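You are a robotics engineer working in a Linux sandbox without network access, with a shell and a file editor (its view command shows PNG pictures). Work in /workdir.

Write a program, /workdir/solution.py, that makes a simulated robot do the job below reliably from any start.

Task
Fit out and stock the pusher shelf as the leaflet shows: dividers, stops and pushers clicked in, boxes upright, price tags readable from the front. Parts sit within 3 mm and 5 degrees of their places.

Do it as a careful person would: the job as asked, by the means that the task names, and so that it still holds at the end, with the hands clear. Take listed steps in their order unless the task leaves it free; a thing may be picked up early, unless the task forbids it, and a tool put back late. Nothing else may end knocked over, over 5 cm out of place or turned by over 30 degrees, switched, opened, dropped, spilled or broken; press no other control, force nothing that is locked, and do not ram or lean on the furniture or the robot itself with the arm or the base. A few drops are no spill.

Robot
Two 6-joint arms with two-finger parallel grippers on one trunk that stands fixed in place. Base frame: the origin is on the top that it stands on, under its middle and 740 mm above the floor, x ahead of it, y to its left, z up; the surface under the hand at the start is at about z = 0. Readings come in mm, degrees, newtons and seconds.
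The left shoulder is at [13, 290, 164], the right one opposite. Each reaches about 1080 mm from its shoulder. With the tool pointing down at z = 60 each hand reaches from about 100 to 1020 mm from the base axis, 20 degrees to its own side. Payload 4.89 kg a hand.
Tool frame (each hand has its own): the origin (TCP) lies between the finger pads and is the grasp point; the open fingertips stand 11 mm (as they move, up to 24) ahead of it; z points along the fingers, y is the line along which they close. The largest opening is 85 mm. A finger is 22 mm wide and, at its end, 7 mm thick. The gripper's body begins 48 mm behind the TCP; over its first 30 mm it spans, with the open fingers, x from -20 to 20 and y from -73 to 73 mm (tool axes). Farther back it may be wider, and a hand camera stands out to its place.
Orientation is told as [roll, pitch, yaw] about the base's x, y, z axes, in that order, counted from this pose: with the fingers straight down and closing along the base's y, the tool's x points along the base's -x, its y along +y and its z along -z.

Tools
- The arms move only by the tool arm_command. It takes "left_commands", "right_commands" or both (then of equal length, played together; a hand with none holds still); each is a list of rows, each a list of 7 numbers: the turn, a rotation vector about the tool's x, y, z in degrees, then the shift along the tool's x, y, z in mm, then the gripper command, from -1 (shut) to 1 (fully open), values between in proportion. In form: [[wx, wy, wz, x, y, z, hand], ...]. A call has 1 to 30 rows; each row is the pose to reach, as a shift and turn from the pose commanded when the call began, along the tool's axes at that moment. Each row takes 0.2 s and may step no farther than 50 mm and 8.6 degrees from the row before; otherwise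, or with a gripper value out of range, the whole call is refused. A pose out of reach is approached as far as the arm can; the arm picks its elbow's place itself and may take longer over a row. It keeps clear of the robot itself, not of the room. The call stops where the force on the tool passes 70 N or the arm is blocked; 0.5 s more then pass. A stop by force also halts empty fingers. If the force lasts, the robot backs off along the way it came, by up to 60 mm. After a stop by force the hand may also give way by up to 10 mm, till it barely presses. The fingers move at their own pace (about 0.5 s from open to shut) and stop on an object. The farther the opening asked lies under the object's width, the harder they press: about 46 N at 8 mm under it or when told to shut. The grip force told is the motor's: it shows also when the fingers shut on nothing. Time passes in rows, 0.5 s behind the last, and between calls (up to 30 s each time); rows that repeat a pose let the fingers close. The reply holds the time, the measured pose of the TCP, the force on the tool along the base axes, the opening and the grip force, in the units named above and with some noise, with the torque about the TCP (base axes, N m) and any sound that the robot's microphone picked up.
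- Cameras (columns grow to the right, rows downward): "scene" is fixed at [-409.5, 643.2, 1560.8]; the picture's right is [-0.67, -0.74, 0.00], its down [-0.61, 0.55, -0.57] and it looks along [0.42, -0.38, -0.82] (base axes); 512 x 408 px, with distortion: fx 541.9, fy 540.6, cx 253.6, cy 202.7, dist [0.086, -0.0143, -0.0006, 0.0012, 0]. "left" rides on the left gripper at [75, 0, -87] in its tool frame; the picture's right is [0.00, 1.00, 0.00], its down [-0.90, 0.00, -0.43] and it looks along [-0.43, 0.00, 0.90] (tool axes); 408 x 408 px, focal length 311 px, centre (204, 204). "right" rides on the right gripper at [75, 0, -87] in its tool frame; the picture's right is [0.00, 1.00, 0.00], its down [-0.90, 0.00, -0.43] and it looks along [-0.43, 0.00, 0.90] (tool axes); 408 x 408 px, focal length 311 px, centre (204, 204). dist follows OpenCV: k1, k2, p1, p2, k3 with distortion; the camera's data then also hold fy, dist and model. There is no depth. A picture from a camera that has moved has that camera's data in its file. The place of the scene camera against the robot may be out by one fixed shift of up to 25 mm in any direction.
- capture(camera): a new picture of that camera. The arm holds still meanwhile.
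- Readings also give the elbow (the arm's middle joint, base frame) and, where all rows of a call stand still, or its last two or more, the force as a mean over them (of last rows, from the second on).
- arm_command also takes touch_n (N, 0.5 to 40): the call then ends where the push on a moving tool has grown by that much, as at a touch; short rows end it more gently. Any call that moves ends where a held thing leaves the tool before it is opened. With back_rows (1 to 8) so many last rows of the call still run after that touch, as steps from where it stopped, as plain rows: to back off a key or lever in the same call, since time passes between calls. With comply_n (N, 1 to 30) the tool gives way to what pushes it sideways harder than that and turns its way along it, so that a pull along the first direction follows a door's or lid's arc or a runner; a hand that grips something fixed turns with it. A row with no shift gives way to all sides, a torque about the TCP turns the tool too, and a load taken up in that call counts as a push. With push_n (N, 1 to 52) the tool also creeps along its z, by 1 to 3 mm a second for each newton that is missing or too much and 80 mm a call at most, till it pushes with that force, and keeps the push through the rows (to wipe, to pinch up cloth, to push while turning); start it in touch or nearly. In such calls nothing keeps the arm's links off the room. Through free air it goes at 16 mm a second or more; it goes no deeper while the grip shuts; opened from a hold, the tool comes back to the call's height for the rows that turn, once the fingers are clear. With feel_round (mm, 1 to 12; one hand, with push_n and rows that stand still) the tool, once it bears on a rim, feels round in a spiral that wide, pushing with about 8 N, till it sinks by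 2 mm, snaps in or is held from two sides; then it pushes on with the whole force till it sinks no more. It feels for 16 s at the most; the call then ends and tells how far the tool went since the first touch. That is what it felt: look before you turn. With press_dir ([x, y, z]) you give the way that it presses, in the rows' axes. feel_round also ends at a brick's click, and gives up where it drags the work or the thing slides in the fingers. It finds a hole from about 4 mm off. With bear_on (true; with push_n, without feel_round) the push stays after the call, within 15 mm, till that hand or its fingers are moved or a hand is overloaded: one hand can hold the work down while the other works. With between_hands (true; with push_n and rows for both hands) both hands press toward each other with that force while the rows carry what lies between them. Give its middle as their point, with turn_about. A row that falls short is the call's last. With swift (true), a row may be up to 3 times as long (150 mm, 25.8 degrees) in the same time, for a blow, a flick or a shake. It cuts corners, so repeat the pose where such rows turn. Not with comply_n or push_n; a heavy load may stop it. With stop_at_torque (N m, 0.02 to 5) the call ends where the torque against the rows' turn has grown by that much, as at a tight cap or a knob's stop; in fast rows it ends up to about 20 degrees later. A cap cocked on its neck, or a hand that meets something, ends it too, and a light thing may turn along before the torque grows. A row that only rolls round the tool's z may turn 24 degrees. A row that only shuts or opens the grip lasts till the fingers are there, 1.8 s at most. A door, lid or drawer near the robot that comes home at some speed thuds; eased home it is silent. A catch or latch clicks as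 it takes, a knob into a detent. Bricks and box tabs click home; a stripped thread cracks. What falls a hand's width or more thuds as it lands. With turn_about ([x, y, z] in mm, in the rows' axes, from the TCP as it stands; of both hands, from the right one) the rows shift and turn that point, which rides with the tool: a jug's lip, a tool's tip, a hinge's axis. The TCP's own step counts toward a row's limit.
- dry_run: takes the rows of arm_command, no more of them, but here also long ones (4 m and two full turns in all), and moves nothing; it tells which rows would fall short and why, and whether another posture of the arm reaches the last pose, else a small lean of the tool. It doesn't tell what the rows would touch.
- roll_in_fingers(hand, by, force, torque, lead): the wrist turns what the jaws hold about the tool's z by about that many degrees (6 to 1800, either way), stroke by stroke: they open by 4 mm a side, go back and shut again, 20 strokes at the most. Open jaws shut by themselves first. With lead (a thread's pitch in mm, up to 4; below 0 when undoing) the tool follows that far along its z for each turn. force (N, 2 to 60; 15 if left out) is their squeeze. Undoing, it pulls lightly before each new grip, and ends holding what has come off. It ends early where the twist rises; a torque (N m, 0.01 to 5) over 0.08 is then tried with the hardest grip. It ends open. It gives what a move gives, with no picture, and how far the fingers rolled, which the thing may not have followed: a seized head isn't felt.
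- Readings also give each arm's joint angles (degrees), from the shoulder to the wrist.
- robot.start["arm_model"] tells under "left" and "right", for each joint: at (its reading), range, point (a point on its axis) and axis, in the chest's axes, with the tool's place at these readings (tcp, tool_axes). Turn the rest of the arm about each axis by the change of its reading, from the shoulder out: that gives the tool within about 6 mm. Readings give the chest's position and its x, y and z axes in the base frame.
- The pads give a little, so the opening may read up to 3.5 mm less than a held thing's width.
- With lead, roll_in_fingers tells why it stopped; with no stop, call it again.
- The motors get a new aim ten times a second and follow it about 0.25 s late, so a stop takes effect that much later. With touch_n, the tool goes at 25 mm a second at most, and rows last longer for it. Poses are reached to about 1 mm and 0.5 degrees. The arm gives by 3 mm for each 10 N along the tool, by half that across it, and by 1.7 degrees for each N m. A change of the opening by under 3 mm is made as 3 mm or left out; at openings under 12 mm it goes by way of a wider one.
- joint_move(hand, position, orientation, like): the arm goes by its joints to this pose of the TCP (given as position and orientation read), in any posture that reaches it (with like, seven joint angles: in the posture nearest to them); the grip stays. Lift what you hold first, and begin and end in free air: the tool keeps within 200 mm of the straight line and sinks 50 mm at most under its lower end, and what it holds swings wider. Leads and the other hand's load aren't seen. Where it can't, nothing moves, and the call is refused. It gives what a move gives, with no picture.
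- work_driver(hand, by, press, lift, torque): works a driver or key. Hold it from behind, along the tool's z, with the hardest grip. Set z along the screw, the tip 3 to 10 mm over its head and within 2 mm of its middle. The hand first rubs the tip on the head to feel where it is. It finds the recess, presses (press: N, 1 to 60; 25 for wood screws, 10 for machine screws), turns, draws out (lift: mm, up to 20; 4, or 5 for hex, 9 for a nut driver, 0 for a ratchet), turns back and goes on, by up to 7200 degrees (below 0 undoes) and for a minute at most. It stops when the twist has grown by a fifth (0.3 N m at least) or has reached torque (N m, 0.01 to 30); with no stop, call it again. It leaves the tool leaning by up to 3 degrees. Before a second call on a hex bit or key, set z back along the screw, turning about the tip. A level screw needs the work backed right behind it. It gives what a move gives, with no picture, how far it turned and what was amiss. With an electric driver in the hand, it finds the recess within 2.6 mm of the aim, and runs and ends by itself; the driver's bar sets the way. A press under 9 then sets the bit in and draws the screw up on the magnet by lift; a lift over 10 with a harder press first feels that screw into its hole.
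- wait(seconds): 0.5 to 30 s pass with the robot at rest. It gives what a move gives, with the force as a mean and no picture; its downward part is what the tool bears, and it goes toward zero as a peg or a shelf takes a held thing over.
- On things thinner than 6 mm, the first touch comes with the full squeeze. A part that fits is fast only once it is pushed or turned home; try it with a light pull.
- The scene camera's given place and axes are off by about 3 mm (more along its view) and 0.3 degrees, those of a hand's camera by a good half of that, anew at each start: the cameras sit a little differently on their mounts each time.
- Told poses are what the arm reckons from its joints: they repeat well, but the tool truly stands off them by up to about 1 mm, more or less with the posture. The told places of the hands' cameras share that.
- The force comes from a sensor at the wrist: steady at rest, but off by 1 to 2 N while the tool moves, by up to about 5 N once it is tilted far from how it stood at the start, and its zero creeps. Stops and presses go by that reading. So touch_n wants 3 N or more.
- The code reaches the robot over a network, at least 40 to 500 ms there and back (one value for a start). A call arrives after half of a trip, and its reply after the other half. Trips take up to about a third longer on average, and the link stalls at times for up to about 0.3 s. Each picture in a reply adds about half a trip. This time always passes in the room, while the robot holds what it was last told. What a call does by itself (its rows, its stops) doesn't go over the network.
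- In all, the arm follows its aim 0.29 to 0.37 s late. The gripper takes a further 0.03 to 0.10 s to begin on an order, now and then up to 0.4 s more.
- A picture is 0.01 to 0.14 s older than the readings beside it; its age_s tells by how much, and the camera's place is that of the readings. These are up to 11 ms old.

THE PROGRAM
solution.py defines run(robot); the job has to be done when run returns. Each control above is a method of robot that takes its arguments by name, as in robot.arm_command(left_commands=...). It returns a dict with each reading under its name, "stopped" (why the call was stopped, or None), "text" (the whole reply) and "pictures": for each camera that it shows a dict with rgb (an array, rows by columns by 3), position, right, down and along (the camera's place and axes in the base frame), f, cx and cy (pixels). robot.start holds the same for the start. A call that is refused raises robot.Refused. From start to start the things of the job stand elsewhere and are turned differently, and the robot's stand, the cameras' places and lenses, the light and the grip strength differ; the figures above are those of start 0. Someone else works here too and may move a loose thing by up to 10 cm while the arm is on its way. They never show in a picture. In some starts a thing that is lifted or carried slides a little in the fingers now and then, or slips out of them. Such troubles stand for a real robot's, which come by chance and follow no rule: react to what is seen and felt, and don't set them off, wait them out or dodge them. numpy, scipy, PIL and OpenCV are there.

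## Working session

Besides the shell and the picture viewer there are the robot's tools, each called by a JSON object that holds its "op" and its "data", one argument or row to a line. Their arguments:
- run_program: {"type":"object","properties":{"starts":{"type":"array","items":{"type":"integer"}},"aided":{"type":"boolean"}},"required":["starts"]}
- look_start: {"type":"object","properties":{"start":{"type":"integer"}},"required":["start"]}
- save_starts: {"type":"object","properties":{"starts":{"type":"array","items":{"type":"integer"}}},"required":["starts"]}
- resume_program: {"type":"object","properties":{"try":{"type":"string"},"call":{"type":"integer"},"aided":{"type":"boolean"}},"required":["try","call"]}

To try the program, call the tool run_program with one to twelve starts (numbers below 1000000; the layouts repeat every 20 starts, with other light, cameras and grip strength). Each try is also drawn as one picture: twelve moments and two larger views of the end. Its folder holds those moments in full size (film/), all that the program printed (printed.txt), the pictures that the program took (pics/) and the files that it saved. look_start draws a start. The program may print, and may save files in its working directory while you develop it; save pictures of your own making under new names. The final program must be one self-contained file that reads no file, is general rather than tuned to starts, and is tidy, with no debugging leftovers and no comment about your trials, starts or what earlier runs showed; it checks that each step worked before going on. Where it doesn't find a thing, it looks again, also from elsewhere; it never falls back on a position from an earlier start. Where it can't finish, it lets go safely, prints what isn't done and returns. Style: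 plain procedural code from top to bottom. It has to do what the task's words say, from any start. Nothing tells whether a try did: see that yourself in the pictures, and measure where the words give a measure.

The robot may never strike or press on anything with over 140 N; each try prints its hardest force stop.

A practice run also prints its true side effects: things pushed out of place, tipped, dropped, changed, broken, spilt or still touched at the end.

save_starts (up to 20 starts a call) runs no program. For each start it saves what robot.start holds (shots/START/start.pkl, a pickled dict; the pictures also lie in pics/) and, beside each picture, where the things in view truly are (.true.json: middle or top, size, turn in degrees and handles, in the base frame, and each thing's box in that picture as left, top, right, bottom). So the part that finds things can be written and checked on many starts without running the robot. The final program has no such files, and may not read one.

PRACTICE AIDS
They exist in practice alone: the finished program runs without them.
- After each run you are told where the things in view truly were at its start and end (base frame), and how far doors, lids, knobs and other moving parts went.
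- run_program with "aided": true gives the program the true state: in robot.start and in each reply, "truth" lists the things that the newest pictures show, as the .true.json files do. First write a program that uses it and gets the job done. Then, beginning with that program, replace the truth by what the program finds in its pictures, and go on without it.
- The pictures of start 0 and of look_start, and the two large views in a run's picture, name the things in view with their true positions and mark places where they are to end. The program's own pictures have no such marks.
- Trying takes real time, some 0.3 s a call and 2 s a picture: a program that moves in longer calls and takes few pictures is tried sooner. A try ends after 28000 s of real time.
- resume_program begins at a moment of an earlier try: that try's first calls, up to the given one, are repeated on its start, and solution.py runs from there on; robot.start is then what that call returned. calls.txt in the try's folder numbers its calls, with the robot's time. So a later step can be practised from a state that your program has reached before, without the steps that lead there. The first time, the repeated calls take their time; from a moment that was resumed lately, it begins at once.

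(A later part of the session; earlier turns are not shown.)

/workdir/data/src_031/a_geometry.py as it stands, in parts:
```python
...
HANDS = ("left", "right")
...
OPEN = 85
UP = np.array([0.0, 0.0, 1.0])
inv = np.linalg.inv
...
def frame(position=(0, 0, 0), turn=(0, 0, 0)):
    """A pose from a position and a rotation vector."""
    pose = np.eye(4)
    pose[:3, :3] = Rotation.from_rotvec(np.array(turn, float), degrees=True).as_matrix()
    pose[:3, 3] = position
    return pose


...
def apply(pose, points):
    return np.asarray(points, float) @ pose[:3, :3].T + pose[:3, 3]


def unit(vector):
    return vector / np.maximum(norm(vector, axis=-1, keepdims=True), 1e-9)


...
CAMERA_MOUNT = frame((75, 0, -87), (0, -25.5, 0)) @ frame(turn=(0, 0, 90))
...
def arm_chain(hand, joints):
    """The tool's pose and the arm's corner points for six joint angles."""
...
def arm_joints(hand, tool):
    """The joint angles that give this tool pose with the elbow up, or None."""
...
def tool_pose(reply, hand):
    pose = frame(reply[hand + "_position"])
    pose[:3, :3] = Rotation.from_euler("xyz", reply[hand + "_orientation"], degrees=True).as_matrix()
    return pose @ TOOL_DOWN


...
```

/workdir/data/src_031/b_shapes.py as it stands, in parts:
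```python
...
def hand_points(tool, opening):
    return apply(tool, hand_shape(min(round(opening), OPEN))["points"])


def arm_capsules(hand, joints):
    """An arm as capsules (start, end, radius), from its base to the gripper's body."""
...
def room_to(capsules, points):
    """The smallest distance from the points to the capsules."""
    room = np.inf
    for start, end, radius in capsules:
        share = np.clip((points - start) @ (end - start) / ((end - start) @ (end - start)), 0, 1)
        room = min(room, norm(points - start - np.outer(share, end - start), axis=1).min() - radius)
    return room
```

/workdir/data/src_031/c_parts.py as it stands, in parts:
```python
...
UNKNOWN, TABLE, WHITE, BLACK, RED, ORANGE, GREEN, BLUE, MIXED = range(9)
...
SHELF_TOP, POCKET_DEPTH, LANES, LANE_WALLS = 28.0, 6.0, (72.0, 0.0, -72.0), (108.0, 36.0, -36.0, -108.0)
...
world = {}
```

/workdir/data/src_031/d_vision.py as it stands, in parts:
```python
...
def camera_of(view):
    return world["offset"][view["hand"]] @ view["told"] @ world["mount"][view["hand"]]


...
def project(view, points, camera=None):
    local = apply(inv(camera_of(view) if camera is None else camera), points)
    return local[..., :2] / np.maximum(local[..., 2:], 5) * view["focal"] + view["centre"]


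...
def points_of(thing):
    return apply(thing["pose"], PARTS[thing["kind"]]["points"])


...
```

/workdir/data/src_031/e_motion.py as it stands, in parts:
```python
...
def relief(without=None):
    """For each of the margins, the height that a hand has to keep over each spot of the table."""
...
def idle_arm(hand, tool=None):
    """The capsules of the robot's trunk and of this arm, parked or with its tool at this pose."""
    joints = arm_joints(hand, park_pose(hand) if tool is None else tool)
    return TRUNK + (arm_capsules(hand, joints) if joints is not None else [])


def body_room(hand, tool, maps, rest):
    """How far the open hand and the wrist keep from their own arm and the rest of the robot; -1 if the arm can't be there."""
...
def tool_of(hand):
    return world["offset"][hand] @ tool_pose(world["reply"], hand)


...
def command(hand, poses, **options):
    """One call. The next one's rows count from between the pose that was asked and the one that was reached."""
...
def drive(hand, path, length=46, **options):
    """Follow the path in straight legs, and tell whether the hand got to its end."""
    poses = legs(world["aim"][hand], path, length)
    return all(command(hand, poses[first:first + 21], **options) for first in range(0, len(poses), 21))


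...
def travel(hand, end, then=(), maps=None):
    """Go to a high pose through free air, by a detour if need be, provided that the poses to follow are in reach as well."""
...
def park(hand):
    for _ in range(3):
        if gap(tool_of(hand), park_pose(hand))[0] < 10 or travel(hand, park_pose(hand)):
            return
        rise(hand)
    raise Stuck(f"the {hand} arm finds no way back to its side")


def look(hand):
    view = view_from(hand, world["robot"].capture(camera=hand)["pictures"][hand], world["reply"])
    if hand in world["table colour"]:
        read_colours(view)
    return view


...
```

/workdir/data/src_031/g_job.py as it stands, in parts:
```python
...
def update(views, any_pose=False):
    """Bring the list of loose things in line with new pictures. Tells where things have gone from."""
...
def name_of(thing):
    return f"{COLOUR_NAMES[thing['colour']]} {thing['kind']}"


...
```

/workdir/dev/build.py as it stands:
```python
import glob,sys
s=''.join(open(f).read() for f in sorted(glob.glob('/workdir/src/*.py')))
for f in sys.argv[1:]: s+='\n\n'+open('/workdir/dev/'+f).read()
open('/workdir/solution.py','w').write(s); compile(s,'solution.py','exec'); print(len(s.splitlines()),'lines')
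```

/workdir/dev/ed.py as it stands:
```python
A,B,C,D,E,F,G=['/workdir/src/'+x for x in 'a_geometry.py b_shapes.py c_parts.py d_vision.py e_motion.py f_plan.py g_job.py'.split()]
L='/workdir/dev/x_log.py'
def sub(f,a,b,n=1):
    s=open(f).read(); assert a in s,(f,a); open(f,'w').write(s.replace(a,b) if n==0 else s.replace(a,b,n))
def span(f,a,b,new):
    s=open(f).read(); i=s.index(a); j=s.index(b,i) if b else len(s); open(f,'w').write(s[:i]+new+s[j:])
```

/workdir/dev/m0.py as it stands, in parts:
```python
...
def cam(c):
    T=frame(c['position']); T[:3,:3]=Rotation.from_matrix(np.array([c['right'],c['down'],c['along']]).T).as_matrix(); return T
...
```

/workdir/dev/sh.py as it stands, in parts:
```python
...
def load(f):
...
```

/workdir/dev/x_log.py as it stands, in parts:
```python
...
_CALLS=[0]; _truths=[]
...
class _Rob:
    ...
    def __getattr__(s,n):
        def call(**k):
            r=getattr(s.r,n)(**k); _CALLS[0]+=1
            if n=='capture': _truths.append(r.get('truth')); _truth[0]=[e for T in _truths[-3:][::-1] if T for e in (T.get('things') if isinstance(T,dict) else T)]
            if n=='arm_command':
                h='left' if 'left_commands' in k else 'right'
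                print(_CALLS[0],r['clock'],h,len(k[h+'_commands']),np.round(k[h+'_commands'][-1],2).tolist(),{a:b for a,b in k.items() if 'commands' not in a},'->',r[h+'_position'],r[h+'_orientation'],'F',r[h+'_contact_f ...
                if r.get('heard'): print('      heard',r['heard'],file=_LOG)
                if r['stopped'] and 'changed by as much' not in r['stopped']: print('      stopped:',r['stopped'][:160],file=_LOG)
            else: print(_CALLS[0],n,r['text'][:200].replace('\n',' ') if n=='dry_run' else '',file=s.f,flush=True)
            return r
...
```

```bash
cd /workdir && head -1 runs/031_start87/log.txt; grep -n "FILL box\|sits\|take right>shelf.*box\|take left>shelf.*box\|track.*box" runs/031_start87/log.txt | cut -c1-190 | tail -52; cat dev/t43.py
```

```text
[104s c77] survey 19 [4, 7, 6] [323.14 -98.99  28.  ] 0.13 [323.6 -99.7  28. ]
122:[786s c445]     sits True blue box 1 [-0.4 -0.6  0. ] [0.  0.  0.3] 
123:[786s c445] FILL box red (6, 72.0, 0) real 1384
124:[793s c447]   take right>shelf red box (464.3,-379.4,45.0) yaw 7.3 tilt 0 n150 s0.88 w56 open68 tilt 0->0 tip[ 0.   0.  55.5] way1 cost 1.5
125:[793s c448]     track True red box (463.2,-379.2,45.0) yaw 7.8 tilt 0 n113 s0.96
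126:[794s c450]     track True red box (463.3,-379.5,45.0) yaw 7.6 tilt 0 n217 s0.92
129:[822s c466]     sits True red box 1 [-0.3 -1.5  0. ] [0.  0.  0.5] 
130:[822s c466] FILL box green (6, -72.0, 0) real 1453
131:[830s c469]   take right>shelf green box (276.0,-304.5,45.0) yaw -174.8 tilt 0 n40 s0.89 w56 open68 tilt 0->0 tip[ 0.   0.  55.5] way1 cost 1.5
132:[830s c470]     track True green box (277.6,-304.7,45.0) yaw -174.6 tilt 0 n114 s0.97
133:[831s c472]     track True green box (277.7,-304.1,45.0) yaw -174.3 tilt 0 n180 s0.76
136:[868s c490]     sits True green box 1 [-0.   0.1  0. ] [ 0.  0. -0.] 
137:[868s c490] FILL box blue (6, 0.0, 0) real 1545
138:[874s c492]   take right>shelf blue box (440.5,-463.5,45.0) yaw 88.1 tilt 0 n101 s0.98 w56 open68 tilt 0->0 tip[ 0.   0.  81.5] way1 cost 3.2
139:[874s c493]     track True blue box (439.6,-463.5,45.0) yaw 87.5 tilt 0 n117 s0.99
140:[876s c495]     track True blue box (439.7,-463.3,45.0) yaw 87.5 tilt 0 n205 s0.87
143:[903s c511]     sits False blue box 1 [ 2.1 -1.7  0. ] [0.  0.  0.2]  7
144:[914s c520]     sits True red tag 4 [ 0.3 -0.1  0. ] [ 0.   0.  -0.1] 
145:[914s c520]     sits True blue tag 4 [-0.5 -0.5  0. ] [0. 0. 0.] 
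146:[914s c520]     sits True green tag 4 [ 0.3 -0.8  0. ] [0.  0.  0.1] 
147:[914s c520]     sits True red box 4 [ 0.3 -0.8  0. ] [ 0.   0.  -0.1] 
148:[914s c520]     sits True green box 4 [ 1.1 -0.   0. ] [ 0.  0. -0.] 
149:[914s c520]     sits True blue box 4 [-0. -1.  0.] [0.  0.  0.1] 
150:[914s c520]     sits True red box 4 [ 0.  -1.3  0. ] [0.  0.  0.4] 
151:[914s c520]     sits True green box 4 [0.1 0.8 0. ] [0.  0.  0.2] 
152:[914s c520]     sits False blue box 4 [ 2.3 -1.5  0. ] [0.  0.  0.2]  8
154:[928s c523]     track True blue box (331.3,-100.6,73.0) yaw 0.0 tilt 0 n40 s1.00
155:[930s c525]     track True blue box (331.2,-100.7,73.0) yaw 0.0 tilt 0 n77 s1.00
161:[997s c561]   take right>shelf blue box (370.1,-361.5,45.0) yaw 179.7 tilt 0 n381 s0.93 w56 open68 tilt 0->0 tip[ 0.   0.  81.5] way1 cost 3.2
162:[997s c562]     track True blue box (370.2,-361.5,45.0) yaw 179.2 tilt 0 n114 s0.97
163:[998s c564]     track True blue box (370.5,-360.9,45.0) yaw 179.7 tilt 0 n176 s0.75
167:[1030s c584]   take right>shelf blue box (370.0,-360.0,45.0) yaw 30.0 tilt 0 nNone s0.00 w56 open68 tilt 0->0 tip[ 0.   0.  81.5] way1 cost 3.2
168:[1030s c585]     track True blue box (370.4,-360.4,45.0) yaw 30.4 tilt 0 n117 s0.99
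169:[1032s c587]     track True blue box (370.8,-360.3,45.0) yaw 30.0 tilt 0 n233 s0.99
172:[1058s c603]     sits True blue box 1 [ 1.1 -1.6  0. ] [0.  0.  0.2] 
173:[1069s c612]     sits True red tag 3 [ 0.3 -0.1  0. ] [0.  0.  0.4] 
174:[1069s c612]     sits True blue tag 3 [-0.5 -0.6  0. ] [ 0.   0.  -0.3] 
175:[1069s c612]     sits True green tag 3 [ 0.2 -0.8  0. ] [ 0.   0.  -0.1] 
176:[1069s c612]     sits True red box 3 [ 0.2 -0.7  0. ] [ 0.   0.  -0.2] 
177:[1069s c612]     sits True green box 3 [1.2 0.  0. ] [ 0.   0.  -0.1] 
178:[1069s c612]     sits True blue box 3 [ 0.1 -0.9  0. ] [ 0.  0. -0.] 
179:[1069s c612]     sits True red box 3 [ 0.2 -1.2  0. ] [0.  0.  0.4] 
180:[1069s c612]     sits True green box 3 [-0.1  0.7  0. ] [0.  0.  0.1] 
181:[1069s c612]     sits True blue box 3 [ 1.3 -1.4  0. ] [0.  0.  0.1] 
207:[1198s c682]     sits True red tag 3 [ 0.1 -0.2  0. ] [ 0.   0.  -0.2] 
208:[1198s c682]     sits True blue tag 3 [-0.7 -0.5  0. ] [0.  0.  0.4] 
209:[1198s c682]     sits True green tag 3 [ 0.2 -0.8  0. ] [0.  0.  0.5] 
210:[1198s c682]     sits True red box 3 [ 0.1 -0.8  0. ] [ 0.   0.  -0.2] 
211:[1198s c682]     sits True green box 3 [ 1.1 -0.   0. ] [ 0.  0. -0.] 
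212:[1198s c682]     sits True blue box 3 [ 0.  -0.9  0. ] [0.  0.  0.2] 
213:[1198s c682]     sits True red box 3 [ 0.  -1.2  0. ] [0.  0.  0.4] 
214:[1198s c682]     sits True green box 3 [0.  0.7 0. ] [0.  0.  0.1] 
215:[1198s c682]     sits True blue box 3 [ 1.2 -1.4  0. ] [ 0.  0. -0.] 
import re,glob,os,numpy as np,pickle,sys
out=[]
for d in sorted(sum((glob.glob(f'runs/{r}*') for r in sys.argv[1:]),[])):
    log=open(d+'/log.txt').read().split('\n'); mv=open(d+'/moves.txt').read().split('\n')
    W=pickle.load(open(glob.glob(d+'/001_survey.pkl')[0],'rb'))[0]
    place=None
    for i,l in enumerate(log):
        m=re.search(r'FILL box \w+ \((.*?), (.*?), 0\)',l)
        if m: place=(float(m[1]),float(m[2]))
        elif 'FILL' in l: place=None
        m=re.search(r'take (\w+)>shelf \w+ box .* w(\d+) open\d+ tilt \d+->(\d+)',l)
        if m: hand,w,tilt=m[1],int(m[2]),int(m[3])
        m=re.match(r'\[\d+s c(\d+)\]\s+lower (\S+)',l)
        if m and place and 'sits' in log[i+1] and ' box 1 [' in log[i+1] and tilt==0:
            c=int(m[1]); P=[]
            for k in (c-2,c-1,c):
                p=np.array(eval(re.search(r'-> (\[.*?\])',mv[k])[1])+[1.])
                P.append((np.linalg.inv(W['shelf'])@W['offset'][hand]@p)[:2]-place)
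            s=np.array(re.search(r'box 1 \[(.*?)\]',log[i+1])[1].split(),float)[:2]
            R=re.search(r'-> \[.*?\] (\[.*?\])',mv[c-1])[1]
            out.append((w,*P[0],*P[1],*P[2],*s,float(m[2])))
            if np.hypot(*s)>1.5: print(d[5:],c,w,place,np.round(P,1).tolist(),s,m[2],R)
o=np.array(out)
for w in (30,56):
    x=o[o[:,0]==w]; print(w,len(x),'std',x[:,1:].std(0).round(2),'mean',x[:,1:].mean(0).round(2))
    print('  abs seen',abs(x[:,7:9]).mean(0).round(2),'corr',[np.corrcoef(abs(x[:,3+k]),abs(x[:,7+k]))[0,1].round(2) for k in (0,1)], np.percentile(np.hypot(x[:,7],x[:,8]),[50,90,99,100]))
```

```bash
cd /workdir && sed -n 153,171p runs/031_start87/log.txt | cut -c1-190; sed -n 560,582p runs/031_start87/moves.txt | cut -c1-260; grep -n -B2 -A2 blocked runs/031_start82/moves.txt | cut -c1-300
```

```text
[928s c522]   take right>table blue box (331.4,-100.5,73.0) yaw 0.3 tilt 0 nNone s0.00 w56 open63 tilt 30->30 tip[19.8 -0.  79.2] way1 ROUGH cost 6.2
[928s c523]     track True blue box (331.3,-100.6,73.0) yaw 0.0 tilt 0 n40 s1.00
[930s c525]     track True blue box (331.2,-100.7,73.0) yaw 0.0 tilt 0 n77 s1.00
[940s c532]   take -> True 55.1 13.2
[940s c532]   put_on_table [ 370. -360.    0.]
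[947s c537]     lower 0.4 [-0.6, 1.3, 1.7]
[951s c539]     find_lost [('box', 7)]
[980s c557]     search 9 5 1s ['blue box (370.1,-361.5,45.0) yaw 179.7 tilt 0 n381 s0.93 ']
[997s c561]   take right>shelf blue box (370.1,-361.5,45.0) yaw 179.7 tilt 0 n381 s0.93 w56 open68 tilt 0->0 tip[ 0.   0.  81.5] way1 cost 3.2
[997s c562]     track True blue box (370.2,-361.5,45.0) yaw 179.2 tilt 0 n114 s0.97
[998s c564]     track True blue box (370.5,-360.9,45.0) yaw 179.7 tilt 0 n176 s0.75
[1009s c571]   take -> True 54.8 15.4
[1009s c574]   put_on_table None
[1024s c580]     lower 0.6 [-0.3, 0.9, 1.4]
[1030s c584]   take right>shelf blue box (370.0,-360.0,45.0) yaw 30.0 tilt 0 nNone s0.00 w56 open68 tilt 0->0 tip[ 0.   0.  81.5] way1 cost 3.2
[1030s c585]     track True blue box (370.4,-360.4,45.0) yaw 30.4 tilt 0 n117 s0.99
[1032s c587]     track True blue box (370.8,-360.3,45.0) yaw 30.0 tilt 0 n233 s0.99
[1042s c594]   take -> True 55.1 13.1
[1054s c599]     lower 0.4 [-0.8, 0.8, 1.7]
560 993.5 right 21 [1.01, 4.41, 128.37, 9.47, 11.03, -7.05, 1.0] {} -> [377.6, -366.6, 253.0] [1.7, -0.6, -107.0] F [-0.6, 1.2, 0.8] T [-0.18, -0.09, 0.01] o 85.3 0.1 None 
561 996.6 right 12 [1.91, -0.72, 73.39, 1.83, -8.24, -3.62, 1.0] {} -> [370.5, -362.3, 257.0] [-0.2, 0.2, 179.8] F [-0.3, 1.1, 0.6] T [-0.18, -0.06, 0.02] o 85.3 0.0 None 
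562 capture 
563 998.3 right 4 [-0.1, -0.1, 0.08, -0.28, 0.17, 116.52, 1.0] {} -> [370.0, -362.5, 140.0] [0.0, -0.3, 179.9] F [-0.4, 0.9, 1.2] T [-0.14, -0.07, 0.02] o 85.3 0.0 None 
564 capture 
565 999.6 right 1 [0.0, -0.0, 0.0, 0.0, 0.0, 0.0, 0.6] {} -> [370.0, -362.5, 139.9] [0.0, -0.2, 179.8] F [-0.6, 1.0, 1.2] T [-0.14, -0.09, 0.02] o 68.3 0.0 None 
566 1000.6 right 1 [0.0, 0.17, 0.11, 0.64, -0.8, -0.22, 0.6] {} -> [371.0, -362.0, 140.2] [0.0, -0.2, 179.8] F [-0.5, 1.0, 1.2] T [-0.15, -0.08, 0.02] o 68.3 0.0 None 
567 1002.9 right 4 [0.0, 0.1, 0.06, -0.07, -0.18, 38.74, 0.6] {'touch_n': 7} -> [370.8, -361.5, 102.3] [-0.2, 0.2, 179.3] F [-0.5, 1.5, 1.3] T [-0.2, -0.08, 0.01] o 68.3 0.1 None 
568 1004.0 right 1 [-0.0, -0.0, -0.0, 0.0, 0.0, 0.0, 0.31] {} -> [370.7, -361.5, 102.2] [-0.2, 0.2, 179.3] F [-0.4, 1.2, 1.1] T [-0.18, -0.06, 0.01] o 56.4 0.1 None 
569 1005.6 right 1 [0.0, 0.0, 0.0, 0.0, -0.0, 0.0, 0.24] {} -> [370.9, -361.5, 102.5] [-0.2, 0.3, 179.3] F [-0.9, 1.1, 3.9] T [-0.13, -0.08, 0.01] o 54.8 14.7 None 
570 1007.0 right 3 [0.0, 0.0, 0.0, 0.06, -0.05, -16.0, 0.24] {} -> [370.7, -361.4, 117.5] [-0.2, 0.3, 179.3] F [-0.7, 1.0, 0.1] T [-0.13, -0.1, 0.0] o 54.8 15.2 None 
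571 1008.7 right 5 [-0.19, -0.26, -0.32, 0.23, 0.33, -138.59, 0.24] {} -> [370.2, -361.1, 256.6] [0.0, -0.1, 179.8] F [-0.5, 0.9, -0.1] T [-0.12, -0.07, 0.0] o 54.8 15.4 None 
572 dry_run right hand would fall short: row 17, 18, 19, 20, 21, 22, 23, 24 (row 17: joint 6 at its end (1 is at the shoulder); short by 3.0 mm and 35.0 degrees; another posture of the arm reaches the last pose)
573 dry_run right hand would fall short: row 17, 18, 19, 20, 21, 22, 23, 24 (row 17: joint 6 at its end (1 is at the shoulder); short by 3.0 mm and 35.0 degrees; another posture of the arm reaches the last pose)
574 dry_run right hand would fall short: row 17, 18, 19, 20, 21, 22, 23, 24 (row 17: joint 6 at its end (1 is at the shoulder); short by 4.0 mm and 35.0 degrees; another posture of the arm reaches the last pose)
575 dry_run every row is in reach
576 1014.9 right 21 [0.04, -0.11, -122.64, -0.07, -0.54, -0.45, 0.24] {} -> [370.4, -361.0, 256.7] [-0.2, -0.3, -57.8] F [-0.3, 1.0, 0.2] T [-0.15, -0.05, 0.01] o 54.8 15.5 None 
577 1018.7 right 15 [-0.09, 0.14, -87.68, 0.35, 0.04, -0.46, 0.24] {} -> [370.4, -360.9, 257.4] [-0.3, 0.3, 30.2] F [-0.7, 1.0, 0.2] T [-0.14, -0.11, 0.01] o 54.8 15.2 None 
578 1020.3 right 4 [-0.15, -0.05, 0.12, -0.48, 0.46, 125.05, 0.24] {} -> [369.8, -360.4, 132.1] [-0.1, 0.2, 30.1] F [-0.3, 1.1, 0.2] T [-0.17, -0.06, 0.01] o 54.8 15.2 None 
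579 1021.9 right 3 [-0.05, 0.0, 0.07, -0.14, -0.22, 20.9, 0.24] {'touch_n': 4} -> [370.1, -360.4, 111.5] [0.0, 0.1, 30.2] F [-0.7, 0.6, 0.3] T [-0.09, -0.1, 0.02] o 54.8 15.2 None 
580 1023.7 right 5 [-0.0, 0.05, 0.12, 0.04, -0.16, 10.6, 0.24] {'touch_n': 4} -> [370.0, -360.6, 102.9] [-0.1, 0.1, 30.1] F [-0.3, 0.9, 1.4] T [-0.17, -0.08, 0.01] o 54.8 15.6 None stopped in row 5 (right hand): the force on the tool changed by as much as was 
581 1024.8 right 1 [0.0, 0.0, 0.0, 0.0, -0.0, 0.0, 0.39] {} -> [370.0, -360.6, 102.9] [0.0, 0.1, 30.1] F [-0.2, 0.9, 1.0] T [-0.14, -0.04, 0.02] o 59.1 0.1 None 
582 1026.8 right 6 [-0.05, 0.1, 0.15, 0.27, -0.13, -154.4, 0.39] {} -> [370.1, -360.9, 257.3] [0.3, 0.4, 29.6] F [-0.3, 1.3, 0.4] T [-0.2, -0.07, -0.01] o 59.1 0.0 None 
294-294 609.9 right 3 [-1.16, 0.73, 19.42, 50.56, -46.77, 4.51, 1.0] {} -> [326.0, -390.4, 184.8] [0.1, 7.5, 25.0] F [0.2, -0.1, 0.5] T [0.0, 0.03, -0.01] o 85.2 0.1 None 
295-295 capture 
296:296 612.5 right 4 [0.04, -0.0, 0.04, -14.62, -0.28, 114.94, 1.0] {} -> [326.5, -391.5, 106.3] [0.5, 8.2, 25.1] F [0.5, -0.1, 0.7] T [0.01, 0.06, -0.02] o 85.2 0.1 None stopped in row 4 (right hand): the arm was blocked; the commanded pose is now the measured one
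297-297 614.4 right 4 [0.48, -0.7, 0.18, 12.31, 1.53, -78.31, 1.0] {} -> [324.1, -391.4, 185.3] [-0.1, 7.1, 25.0] F [0.2, -0.3, 0.3] T [0.04, 0.02, -0.02] o 85.2 0.1 None 
298-298 615.7 right 1 [-0.0, 0.0, 0.0, -0.0, 0.0, 0.0, 1.0] {} -> [324.2, -391.4, 185.4] [-0.1, 7.1, 25.0] F [0.1, -0.4, 0.3] T [0.04, 0.01, -0.03] o 85.2 0.0 None 
```

```bash
cd /workdir && export OMP_NUM_THREADS=1 OPENBLAS_NUM_THREADS=1 && cat > dev/t53.py <<'E'
import sys,glob,pickle,re
exec(''.join(open(f).read() for f in sorted(glob.glob('/workdir/src/*.py'))))
np.set_printoptions(precision=1,suppress=True)
world.update(pickle.load(open('/workdir/runs/031_start82/001_survey.pkl','rb'))[0]); maps=relief()
for p,o in (([326.5,-391.5,106.3],[0.5,8.2,25.1]),([325.4,-391.2,114.9],[0.3,7.8,24.7]),([324.8,-390.6,42.4],[0.0,-7.4,-155.7])):
    t=tool_pose({'right_position':p,'right_orientation':o},'right'); j=arm_joints('right',t); arm=arm_capsules('right',j)
    pts=hand_points(t,OPEN); axes=np.vstack([np.linspace(s,e,7) for s,e,_ in arm[4:]])
    print(j,'hand to base/shoulder/upper',[round(room_to([c],pts)) for c in arm[:3]],'links',[[round(room_to([c],axes[7*k:7*k+7])-42) for c in arm[:3]] for k in (1,2,3)],'room',round(body_room('right',t,maps,idle_arm('left'))))
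    print('   nearest things to shoulder housing',sorted((round(room_to(arm[1:3],points_of(x))),name_of(x)) for x in world['things'])[:2])
# all reached low poses: room in the model
import os
rows=[]
for d in glob.glob('/workdir/runs/03[01]*')+glob.glob('/workdir/runs/02[56]*'):
    for l in open(d+'/moves.txt'):
        m=re.match(r'\d+ \S+ (left|right) .*-> (\[.*?\]) (\[.*?\])',l)
        if m:
            p=eval(m[2]); h=m[1]
            if np.hypot(p[0]-60,abs(p[1])-420)<300 and p[2]<200:
                t=tool_pose({h+'_position':p,h+'_orientation':eval(m[3])},h); j=arm_joints(h,t)
                if j is not None:
                    arm=arm_capsules(h,j); axes=np.vstack([np.linspace(s,e,7) for s,e,_ in arm[4:]])
                    rows.append((j[2],j[3],room_to(arm[:3],axes[7:])-38,room_to(arm[:3],hand_points(t,OPEN)[::17]),'blocked' in l))
r=np.array(rows); print(len(r)); print(r[r[:,4]>0]); ok=r[r[:,4]==0]
print('least link room ok',ok[np.argsort(ok[:,2])[:8]].tolist().__repr__()[:0],np.sort(ok[:,2])[:40:3],'largest elbow ok',np.sort(ok[:,0])[::-1][:60:4])
E
python3 dev/t53.py
```

```text
[-18.5 -23.3 143.5 114.   95.3 -43.3] hand to base/shoulder/upper [167, 132, 129] links [[229, 163, 131], [247, 152, 114], [203, 164, 156]] room 118
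   nearest things to shoulder housing [(26, 'blue box'), (124, 'green tag')]
[-18.7 -24.8 142.9 112.3  95.1 -43.1] hand to base/shoulder/upper [171, 132, 127] links [[234, 168, 134], [252, 157, 117], [206, 163, 156]] room 121
   nearest things to shoulder housing [(26, 'blue box'), (124, 'green tag')]
[-18.7 -14.4 150.8 131.   95.  137.2] hand to base/shoulder/upper [161, 145, 137] links [[171, 114, 89], [192, 100, 71], [176, 158, 150]] room 75
   nearest things to shoulder housing [(26, 'blue box'), (124, 'green tag')]
3633
[[143.5 114.  117.6 137.6   1. ]
 [142.9 112.3 121.1 136.9   1. ]
 [150.8 131.   74.5 137.3   1. ]]
least link room ok  [28.1 30.3 31.9 34.1 34.4 35.  37.3 37.8 38.5 38.9 40.2 40.8 41.9 42.6] largest elbow ok [158.2 158.1 157.7 157.5 157.4 157.2 157.1 156.8 156.7 156.6 156.6 156.5
 156.5 156.3 156.3]
```

```bash
cd /workdir && cat > solution.py <<'E'
import numpy as np, cv2
def run(robot):
    def show(tag,r): print(tag,r['right_position'],r['right_joint angles'],r['right_contact_force'],(r['stopped'] or '')[:90])
    show('start',robot.start)
    d=np.array([-14.62,-0.28,114.94])
    rows=lambda n,s=1:[[0,0,0,*(s*d*(k+1)/n),1] for k in range(n)]
    print(robot.dry_run(right_commands=rows(4))['text'][:300])
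    for k in range(12):
        r=robot.arm_command(right_commands=[[0,0,0,*(d/12),1]]*2); show(k,r)
    p=robot.capture(camera='scene')['pictures']['scene']; cv2.imwrite('low.png',np.asarray(p['rgb'])[...,::-1])
    show('up',robot.arm_command(right_commands=rows(6,-1)))
    r=robot.arm_command(right_commands=rows(4)); show('fast',r); print(r['text'][:900])
E
```

```text
(no output)
```

{"op": "resume_program", "data": {
  "try": "031_start82",
  "call": 295
}}

```text
start 82: the program ran to its end; ended at 635 s after 16 calls; force stops 0; side effects: none; picture: runs/032_start82/film.png
truly, at the start (base frame, mm): mini zip bag box middle [296.0, -250.0, 45.0], turned -84.0 degrees; mini zip bag box middle [476.0, -129.0, 45.0], turned -72.0 degrees; red price tag middle [324.0, -392.0, 8.0], turned -66.0 degrees; ice cube bag box middle [166.0, -296.0, 45.0], turned -78.0 degrees; ice cube bag box middle [480.0, -256.0, 45.0], turned -119.0 degrees; blue price tag middle [245.0, -154.0, 8.0], turned 52.0 degrees; bag clip box middle [308.0, -146.0, 45.0], turned -84.0 degrees; bag clip box middle [402.0, -150.0, 45.0], turned -140.0 degrees; green price tag middle [221.0, -226.0, 8.0], turned -84.0 degrees; shelf divider middle [130.0, 252.0, 27.0], turned -13.0 degrees; shelf divider middle [276.0, 295.0, 27.0], turned 10.0 degrees; shelf divider middle [337.0, 319.0, 27.0], turned -9.0 degrees; shelf divider middle [404.0, 277.0, 27.0], turned 7.0 degrees; front stop middle [330.0, 503.0, 18.0], turned 1.0 degrees; front stop middle [442.0, 474.0, 18.0], turned 7.0 degrees; lane pusher middle [434.0, 396.0, 33.0], turned -92.0 degrees
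truly, at the end (base frame, mm): mini zip bag box middle [296.0, -250.0, 45.0], turned -84.0 degrees; mini zip bag box middle [476.0, -129.0, 45.0], turned -72.0 degrees; red price tag middle [324.0, -392.0, 8.0], turned -66.0 degrees; ice cube bag box middle [480.0, -256.0, 45.0], turned -119.0 degrees; blue price tag middle [245.0, -154.0, 8.0], turned 52.0 degrees; bag clip box middle [308.0, -146.0, 45.0], turned -84.0 degrees; bag clip box middle [402.0, -150.0, 45.0], turned -140.0 degrees; green price tag middle [221.0, -226.0, 8.0], turned -84.0 degrees; shelf divider middle [349.0, 88.0, 49.0], turned -90.0 degrees; shelf divider middle [349.0, 16.0, 49.0], turned 90.0 degrees; shelf divider middle [349.0, -56.0, 49.0], turned -90.0 degrees; shelf divider middle [349.0, 160.0, 49.0], turned -90.0 degrees; front stop middle [153.0, 511.0, 18.0], turned 2.0 degrees; lane pusher middle [211.0, 435.0, 33.0], turned -105.0 degrees; front stop middle [330.0, 503.0, 18.0], turned 1.0 degrees; lane pusher middle [278.0, 415.0, 33.0], turned -89.0 degrees
start [326.1, -390.4, 185.0] [-18.4, -30.1, 0.0, 134.5, 98.9, 95.2, -43.2] [0.2, -0.1, 0.5] 
every row is in reach
0 [326.4, -391.2, 175.4] [-18.5, -29.6, 0.0, 135.7, 100.7, 95.2, -43.3] [0.6, -0.6, 0.8] 
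1 [326.6, -391.2, 166.0] [-18.5, -29.0, 0.0, 136.9, 102.4, 95.2, -43.3] [0.3, -0.3, 0.3] 
2 [326.3, -390.4, 156.2] [-18.4, -28.4, 0.0, 138.1, 104.2, 95.2, -43.2] [0.2, -0.4, 0.7] 
3 [326.2, -390.7, 146.9] [-18.4, -27.7, 0.0, 139.3, 106.0, 95.2, -43.2] [0.1, -0.3, 0.3] 
4 [326.6, -390.6, 136.9] [-18.4, -26.9, 0.0, 140.5, 108.1, 95.2, -43.2] [0.2, -0.3, 0.8] 
5 [325.5, -391.0, 127.5] [-18.6, -26.3, 0.0, 141.7, 109.9, 95.2, -43.4] [0.4, -0.4, 0.7] 
6 [326.0, -391.1, 117.5] [-18.5, -25.2, 0.0, 142.8, 112.1, 95.2, -43.3] [0.2, -0.1, 0.7] 
7 [326.0, -391.0, 108.0] [-18.5, -24.2, 0.0, 143.9, 114.3, 95.2, -43.3] [0.6, -0.2, 0.6] 
8 [326.1, -391.0, 98.3] [-18.5, -23.0, 0.0, 144.9, 116.5, 95.2, -43.3] [0.6, -0.4, 0.8] 
9 [326.1, -391.1, 88.8] [-18.5, -21.7, 0.0, 146.0, 118.8, 95.2, -43.3] [0.5, -0.4, 0.6] 
10 [325.4, -391.7, 78.8] [-18.7, -20.5, 0.0, 147.1, 121.2, 95.2, -43.5] [0.2, -0.2, 1.0] 
11 [325.6, -391.5, 69.4] [-18.7, -19.0, 0.0, 148.1, 123.6, 95.2, -43.5] [0.5, -0.2, 0.7] 
up [325.7, -390.9, 184.5] [-18.5, -30.2, 0.0, 134.6, 98.9, 95.2, -43.3] [0.4, -0.5, 0.3] 
fast [326.4, -391.2, 84.1] [-18.5, -20.6, 0.0, 146.0, 119.3, 95.3, -43.2] [0.6, -0.7, 0.7] stopped in row 4 (right hand): the arm was blocked; the commanded pose is now the measured
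clock: 634.9
left_position: [48.4, 242.8, 647.3]
left_orientation: [0.0, 0.1, -45.1]
left_contact_force: [-0.4, -0.3, -1.2]
left_wrist_torque: [0.04, -0.03, -0.02]
left_opening: 16.8
left_finger_force: 0.0
left_joint angles: [44.7, -24.9, 0.0, 54.7, 29.8, 90.0, -0.4]
left_elbow: [-71.9, 540.8, 549.9]
right_position: [326.4, -391.2, 84.1]
right_orientation: [0.4, 8.1, 25.0]
right_contact_force: [0.6, -0.7, 0.7]
right_wrist_torque: [0.09, 0.05, -0.02]
right_opening: 85.2
right_finger_force: 0.0
right_joint angles: [-18.5, -20.6, 0.0, 146.0, 119.3, 95.3, -43.2]
right_elbow: [-78.8, -366.1, 561.9]
right joints allow a turn about the tool's z of: [210.0, -130.0]
the right upper arm leant on something, up to 18 N
chest position: [-0.0, 0.0, 163.9]
chest axes: [[1.0, 0.0, 0.0], [0.0, 1.0, 0.0], [0.0, 0.0, 1.0]]
stops so far: 1
stopped in row 4 (right hand): the arm was blocked; the commanded po
```

```bash
cd /workdir && grep -rl "leant" runs 2>/dev/null | head; ls runs/032_start82 runs/032_start82/film | head -30; python3 -c "
import cv2,glob
a=cv2.imread('runs/032_start82/low.png'); f=sorted(glob.glob('runs/032_start82/film/*'))[-1]; b=cv2.imread(f); print(a.shape,b.shape)
import numpy as np
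cv2.imwrite('view/a.png',np.hstack([cv2.resize(a,(750,600)),cv2.resize(b,(750,600))]))"
```

```text
runs/012_start22/001_views.pkl
runs/026_start67/004_slid.pkl
runs/032_start82/printed.txt
runs/032_start82:
calls.txt
film
film.png
low.png
pics
printed.txt
solution.py

runs/032_start82/film:
00_0s.png
01_26s.png
02_58s.png
03_84s.png
04_111s.png
05_160s.png
06_213s.png
07_272s.png
08_340s.png
09_424s.png
10_554s.png
11_635s.png
(408, 512, 3) (400, 640, 3)
```

View /workdir/view/a.png

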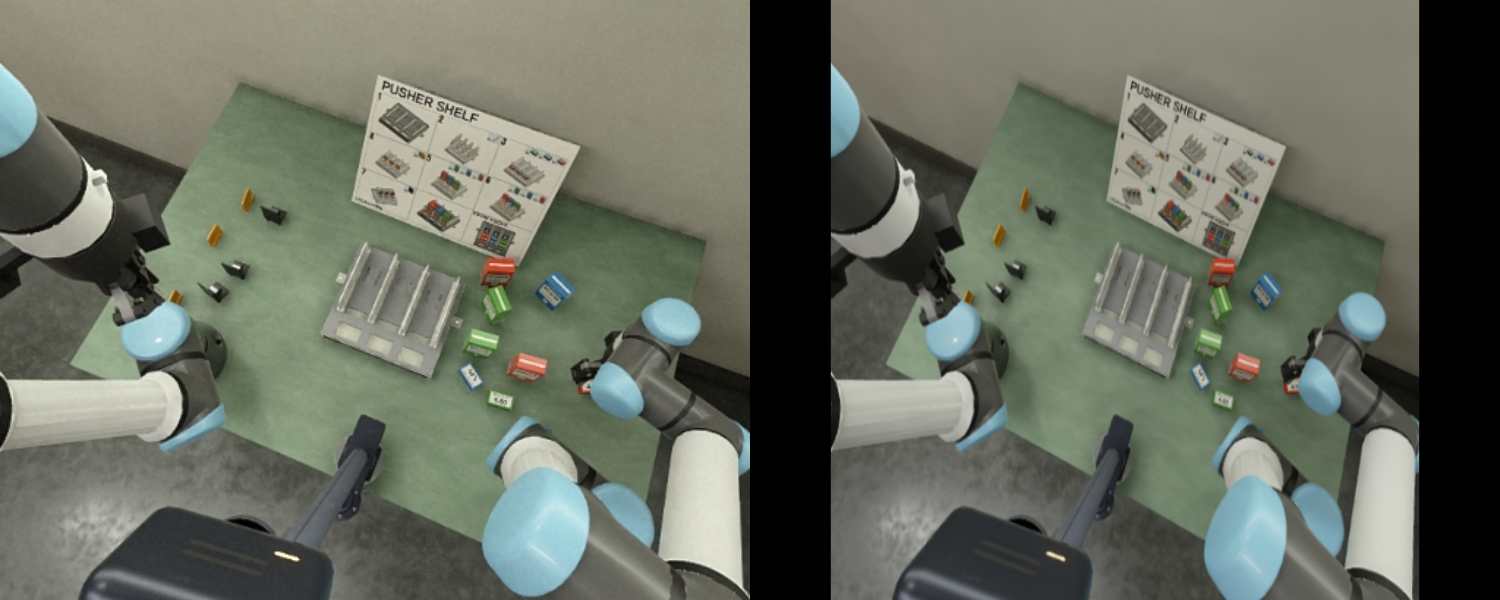

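```bash
cd /workdir && export OMP_NUM_THREADS=1 OPENBLAS_NUM_THREADS=1 && strings runs/012_start22/001_views.pkl | grep -n "leant" ; python3 - <<'E'
import pickle
w=pickle.load(open('runs/026_start67/004_slid.pkl','rb'))[0]
print(w['reply']['text']); print([k for k in w['reply']])
E
grep -n "has_slid" -B3 -A3 runs/026_start67/log.txt | cut -c1-200 | head -30; cat runs/032_start82/printed.txt | tail -5
```

```text
clock: 419.4
left_position: [331.6, 255.7, 197.2]
left_orientation: [82.5, -0.1, 149.5]
left_contact_force: [1.3, 0.0, 1.1]
left_wrist_torque: [0.01, -0.02, -0.17]
left_opening: 85.1
left_finger_force: 0.1
left_joint angles: [-25.9, 8.2, 0.0, 122.8, 50.0, 56.8, 95.1]
left_elbow: [117.8, 440.1, 584.9]
right_position: [261.2, 135.3, 183.0]
right_orientation: [1.3, -82.5, 58.6]
right_contact_force: [0.9, -0.4, -1.5]
right_wrist_torque: [0.23, -0.34, 0.17]
right_opening: 51.8
right_finger_force: 40.6
right_joint angles: [54.9, 37.2, 0.0, 133.9, 253.5, 85.0, -0.5]
right_elbow: [202.0, -206.0, 503.0]
left joints allow a turn about the tool's z of: [270.0, -80.0]
the right forearm leant on something, up to 25 N
chest position: [-0.1, -0.0, 164.1]
chest axes: [[1.0, 0.0, 0.0002], [0.0, 1.0, -0.0001], [-0.0002, 0.0001, 1.0]]
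['stopped', 'text', 'clock', 'left_position', 'left_orientation', 'left_contact_force', 'left_wrist_torque', 'left_opening', 'left_finger_force', 'left_joint angles', 'left_elbow', 'right_position', 'right_orientation', 'right_contact_force', 'right_wrist_torque', 'right_opening', 'right_finger_force', 'right_joint angles', 'right_elbow', "left joints allow a turn about the tool's z of", 'the right forearm leant on something, up to 25 N', 'chest position', 'chest axes', 'pictures']
29-[282s c145]     track True white divider (331.3,139.0,5.2) yaw 96.1 tilt 98 n144 s0.96
30-[284s c147]     track True white divider (331.5,139.3,5.2) yaw 96.1 tilt 98 n264 s0.96
31-[294s c153]   take -> True 5.8 45.0
32:[305s c160]     has_slid 0 [-0.5 -0.5 -0. ] [-0.   0.   0.3] 86 0.91 True 2 
33-[326s c169]   hand_over True
34-[334s c174]     lower 1.5 [0.1, -0.3, 1.0]
35-      heard snap
--
48-[391s c211]     track True red tag (273.9,-562.2,8.0) yaw -134.4 tilt 180 n45 s0.79
49-[393s c213]     track True red tag (273.9,-561.8,8.0) yaw -134.5 tilt 180 n109 s0.89
50-[403s c219]   take -> True 51.8 40.5
51:[419s c229]     has_slid 0 [ 0. -0.  0.] [-0.  0.  0.] 0 0.0 False 4 
52-[436s c237]   hand_over True
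53-      heard thud
54-      stopped: stopped in row 4 (left hand): the held thing left the tool; the commanded pose is now the measured one
--
58-[493s c263]     track True red tag (61.0,-166.9,15.0) yaw -105.6 tilt 90 n64 s1.00
59-[496s c265]     track True red tag (60.9,-167.0,15.0) yaw -105.6 tilt 90 n125 s0.98
60-[505s c271]   take -> True 51.8 39.7
61:[523s c279]     has_slid 0 [ 0.1  0.  -1.8] [0.  2.1 0. ] 37 1.0 True 6 
62-[540s c287]   hand_over True
63-[549s c292]     lower 1.9 [0.5, 0.3, 0.8]
64-[553s c296]     sits True red tag 1 [-0.5 -0.7  0. ] [0.  0.  0.2] 
--
89-[678s c361]     track True orange stop (497.7,284.7,5.6) yaw -118.6 tilt 101 n64 s0.97
90-[680s c363]     track True orange stop (497.8,284.6,5.6) yaw -118.7 tilt 101 n120 s0.96
91-[689s c369]   take -> True 46.1 42.0
92:[697s c375]     has_slid 6.5 [-0.7  0.  -6.5] [0. 0. 0.] 21 0.64 True 7 
93-[715s c383]   hand_over False
94-[715s c383]   put_on_table None
the right upper arm leant on something, up to 18 N
chest position: [-0.0, 0.0, 163.9]
chest axes: [[1.0, 0.0, 0.0], [0.0, 1.0, 0.0], [0.0, 0.0, 1.0]]
stops so far: 1
stopped in row 4 (right hand): the arm was blocked; the commanded pobash: strings: command not found
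```

```bash
cd /workdir && export OMP_NUM_THREADS=1 OPENBLAS_NUM_THREADS=1 && cat > /tmp/e.py <<'E'
exec(open('/workdir/dev/ed.py').read())
sub(L,'''            if n=='arm_command':
''','''            for line in r.get('text','').splitlines() if n=='arm_command' else ():
                if ':' not in line or 'leant' in line: print('      TEXT',_CALLS[0],line[:120],r['left_joint angles'],r['right_joint angles'],file=_LOG)
            if n=='arm_command':
''')
E
python3 /tmp/e.py; cat > dev/x_arm.py <<'E'
import pickle
def run(robot):
    world.update(pickle.load(open('/workdir/runs/031_start82/001_survey.pkl','rb'))[0])
    world.update(robot=robot,reply=robot.start,held={})
    world['things']=[t for t in world['things'] if t['kind']!='divider']+[{'kind':'divider','colour':WHITE,'place':1,'pose':world['shelf']@frame((26,w,-6))} for w in LANE_WALLS]
    for h in HANDS: world['aim'][h]=tool_of(h); world['opening'][h]=OPEN
    out=[]
    for pos,tgt in (((400,-90,215),(104,-289,130)),((130,60,230),(90,-300,130)),((330,40,230),(330,-390,400))):
        ok=False
        for dz in (0,30,60):
            for head in (-90,-135,-45,180,0,90):
                along=unit(np.subtract(tgt,np.add(pos,(0,0,dz)))); 
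                for up in (1,-1):
                    right=unit(np.cross(along,UP))*up; cam=frame(np.add(pos,(0,0,dz))); cam[:3,:3]=np.column_stack([right,np.cross(along,right),along])
                    if not ok and head==-90 and travel('left',cam@inv(CAMERA_MOUNT)): ok=True
        print(pos,ok)
        if ok: v=look('left'); out.append(({k:v[k] for k in ('hand','told','focal','centre','rgb')},{k:x for k,x in world['reply'].items() if k!='pictures'}))
    pickle.dump(out,open('arm.pkl','wb'))
    park('left')
    for pan in (-18.5,-10,-27):
        for lift in (-30,-24,-18,-12,-6,0,10,20):
            j=(pan,lift,115-lift*0.8,lift+115-lift*0.8,90,-43); drive('right',[arm_chain('right',j)[-1]],10)
            command('right',[world['aim']['right']]*2); t=[l for l in world['reply']['text'].splitlines() if 'leant' in l]
            print(pan,lift,world['reply']['right_joint angles'][:2],round(world['reply']['right_position'][2]),t)
E
python3 dev/build.py x_arm.py; python3 - <<'E'
exec(open('/workdir/solution.py').read())
for lift in (-30,-12,0,20): print(arm_chain('right',(-18.5,lift,115-lift*0.8,lift+115-lift*0.8,90,-43))[-1][:3,3].round())
E
```

```text
1924 lines
[ 347. -375.  162.]
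[ 457. -411.  187.]
[ 534. -437.  181.]
[ 660. -480.  131.]
```

```bash
cd /workdir && sed -i 's/(-30,-24,-18,-12,-6,0,10,20)/(-30,-24,-18,-12,-6,0,7)/' dev/x_arm.py && python3 dev/build.py x_arm.py
```

```text
1924 lines
```

{"op": "resume_program", "data": {
  "try": "031_start82",
  "call": 295
}}

```text
start 82: the program ran to its end; ended at 720 s after 56 calls; force stops 0; side effects: none; picture: runs/033_start82/film.png
truly, at the start (base frame, mm): mini zip bag box middle [296.0, -250.0, 45.0], turned -84.0 degrees; mini zip bag box middle [476.0, -129.0, 45.0], turned -72.0 degrees; red price tag middle [324.0, -392.0, 8.0], turned -66.0 degrees; ice cube bag box middle [166.0, -296.0, 45.0], turned -78.0 degrees; ice cube bag box middle [480.0, -256.0, 45.0], turned -119.0 degrees; blue price tag middle [245.0, -154.0, 8.0], turned 52.0 degrees; bag clip box middle [308.0, -146.0, 45.0], turned -84.0 degrees; bag clip box middle [402.0, -150.0, 45.0], turned -140.0 degrees; green price tag middle [221.0, -226.0, 8.0], turned -84.0 degrees; shelf divider middle [130.0, 252.0, 27.0], turned -13.0 degrees; shelf divider middle [276.0, 295.0, 27.0], turned 10.0 degrees; shelf divider middle [337.0, 319.0, 27.0], turned -9.0 degrees; shelf divider middle [404.0, 277.0, 27.0], turned 7.0 degrees; front stop middle [330.0, 503.0, 18.0], turned 1.0 degrees; front stop middle [442.0, 474.0, 18.0], turned 7.0 degrees; lane pusher middle [434.0, 396.0, 33.0], turned -92.0 degrees
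truly, at the end (base frame, mm): mini zip bag box middle [296.0, -250.0, 45.0], turned -84.0 degrees; mini zip bag box middle [476.0, -129.0, 45.0], turned -72.0 degrees; red price tag middle [324.0, -392.0, 8.0], turned -66.0 degrees; ice cube bag box middle [480.0, -256.0, 45.0], turned -119.0 degrees; blue price tag middle [245.0, -154.0, 8.0], turned 52.0 degrees; bag clip box middle [308.0, -146.0, 45.0], turned -84.0 degrees; bag clip box middle [402.0, -150.0, 45.0], turned -140.0 degrees; green price tag middle [221.0, -226.0, 8.0], turned -84.0 degrees; shelf divider middle [349.0, 88.0, 49.0], turned -90.0 degrees; shelf divider middle [349.0, 16.0, 49.0], turned 90.0 degrees; shelf divider middle [349.0, -56.0, 49.0], turned -90.0 degrees; shelf divider middle [349.0, 160.0, 49.0], turned -90.0 degrees; front stop middle [153.0, 511.0, 18.0], turned 2.0 degrees; lane pusher middle [211.0, 435.0, 33.0], turned -105.0 degrees; front stop middle [330.0, 503.0, 18.0], turned 1.0 degrees; lane pusher middle [278.0, 415.0, 33.0], turned -89.0 degrees
(400, -90, 215) True
(130, 60, 230) True
(330, 40, 230) True
-18.5 -30 [-18.5, -29.8] 163 []
-18.5 -24 [-18.4, -23.9] 174 []
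-18.5 -18 [-18.4, -17.9] 183 []
-18.5 -12 [-18.5, -11.9] 187 []
-18.5 -6 [-18.4, -6.0] 186 []
-18.5 0 [-18.6, -0.1] 181 []
-18.5 7 [-18.6, 7.0] 170 []
-10 -30 [-10.0, -30.0] 163 []
-10 -24 [-9.9, -24.0] 174 []
-10 -18 [-10.0, -17.9] 183 []
-10 -12 [-9.9, -11.9] 187 []
-10 -6 [-9.9, -5.9] 187 []
-10 0 [-9.8, -0.2] 182 []
-10 7 [-10.0, 6.9] 170 []
-27 -30 [-26.8, -29.7] 162 []
-27 -24 [-27.0, -24.1] 175 []
-27 -18 [-27.0, -17.9] 183 ['the right upper arm leant on something, up to 4 N']
-27 -12 [-27.0, -12.1] 188 []
-27 -6 [-27.1, -6.1] 187 []
-27 0 [-27.0, 0.1] 181 []
-27 7 [-26.8, 7.2] 169 []
```

```bash
cd /workdir && export OMP_NUM_THREADS=1 OPENBLAS_NUM_THREADS=1 && cat > dev/t54.py <<'E'
import sys,glob,pickle,re
exec(''.join(open(f).read() for f in sorted(glob.glob('/workdir/src/*.py'))))
world.update(pickle.load(open('/workdir/runs/031_start82/001_survey.pkl','rb'))[0])
ims=[]
for v,r in pickle.load(open('/workdir/runs/033_start82/arm.pkl','rb')):
    im=cv2.resize(v['rgb'],None,fx=1.25,fy=1.25,interpolation=cv2.INTER_CUBIC).copy()
    cam=camera_of(v)
    for s,e,rad in arm_capsules('right',np.delete(r['right_joint angles'],2)):
        m=np.zeros(im.shape[:2],np.uint8); d=unit(np.random.default_rng(0).normal(size=(600,3)))*rad
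        P=np.vstack([s+d,e+d])
        if apply(inv(cam),P)[:,2].min()<30: continue
        cv2.polylines(im,[cv2.convexHull((project(v,P)*1.25).astype(np.int32))],True,(255,255,0),1)
    ims.append(im)
cv2.imwrite('/workdir/view/a.png',np.hstack(ims)[...,::-1])
E
python3 dev/t54.py
```

```text
(no output)
```

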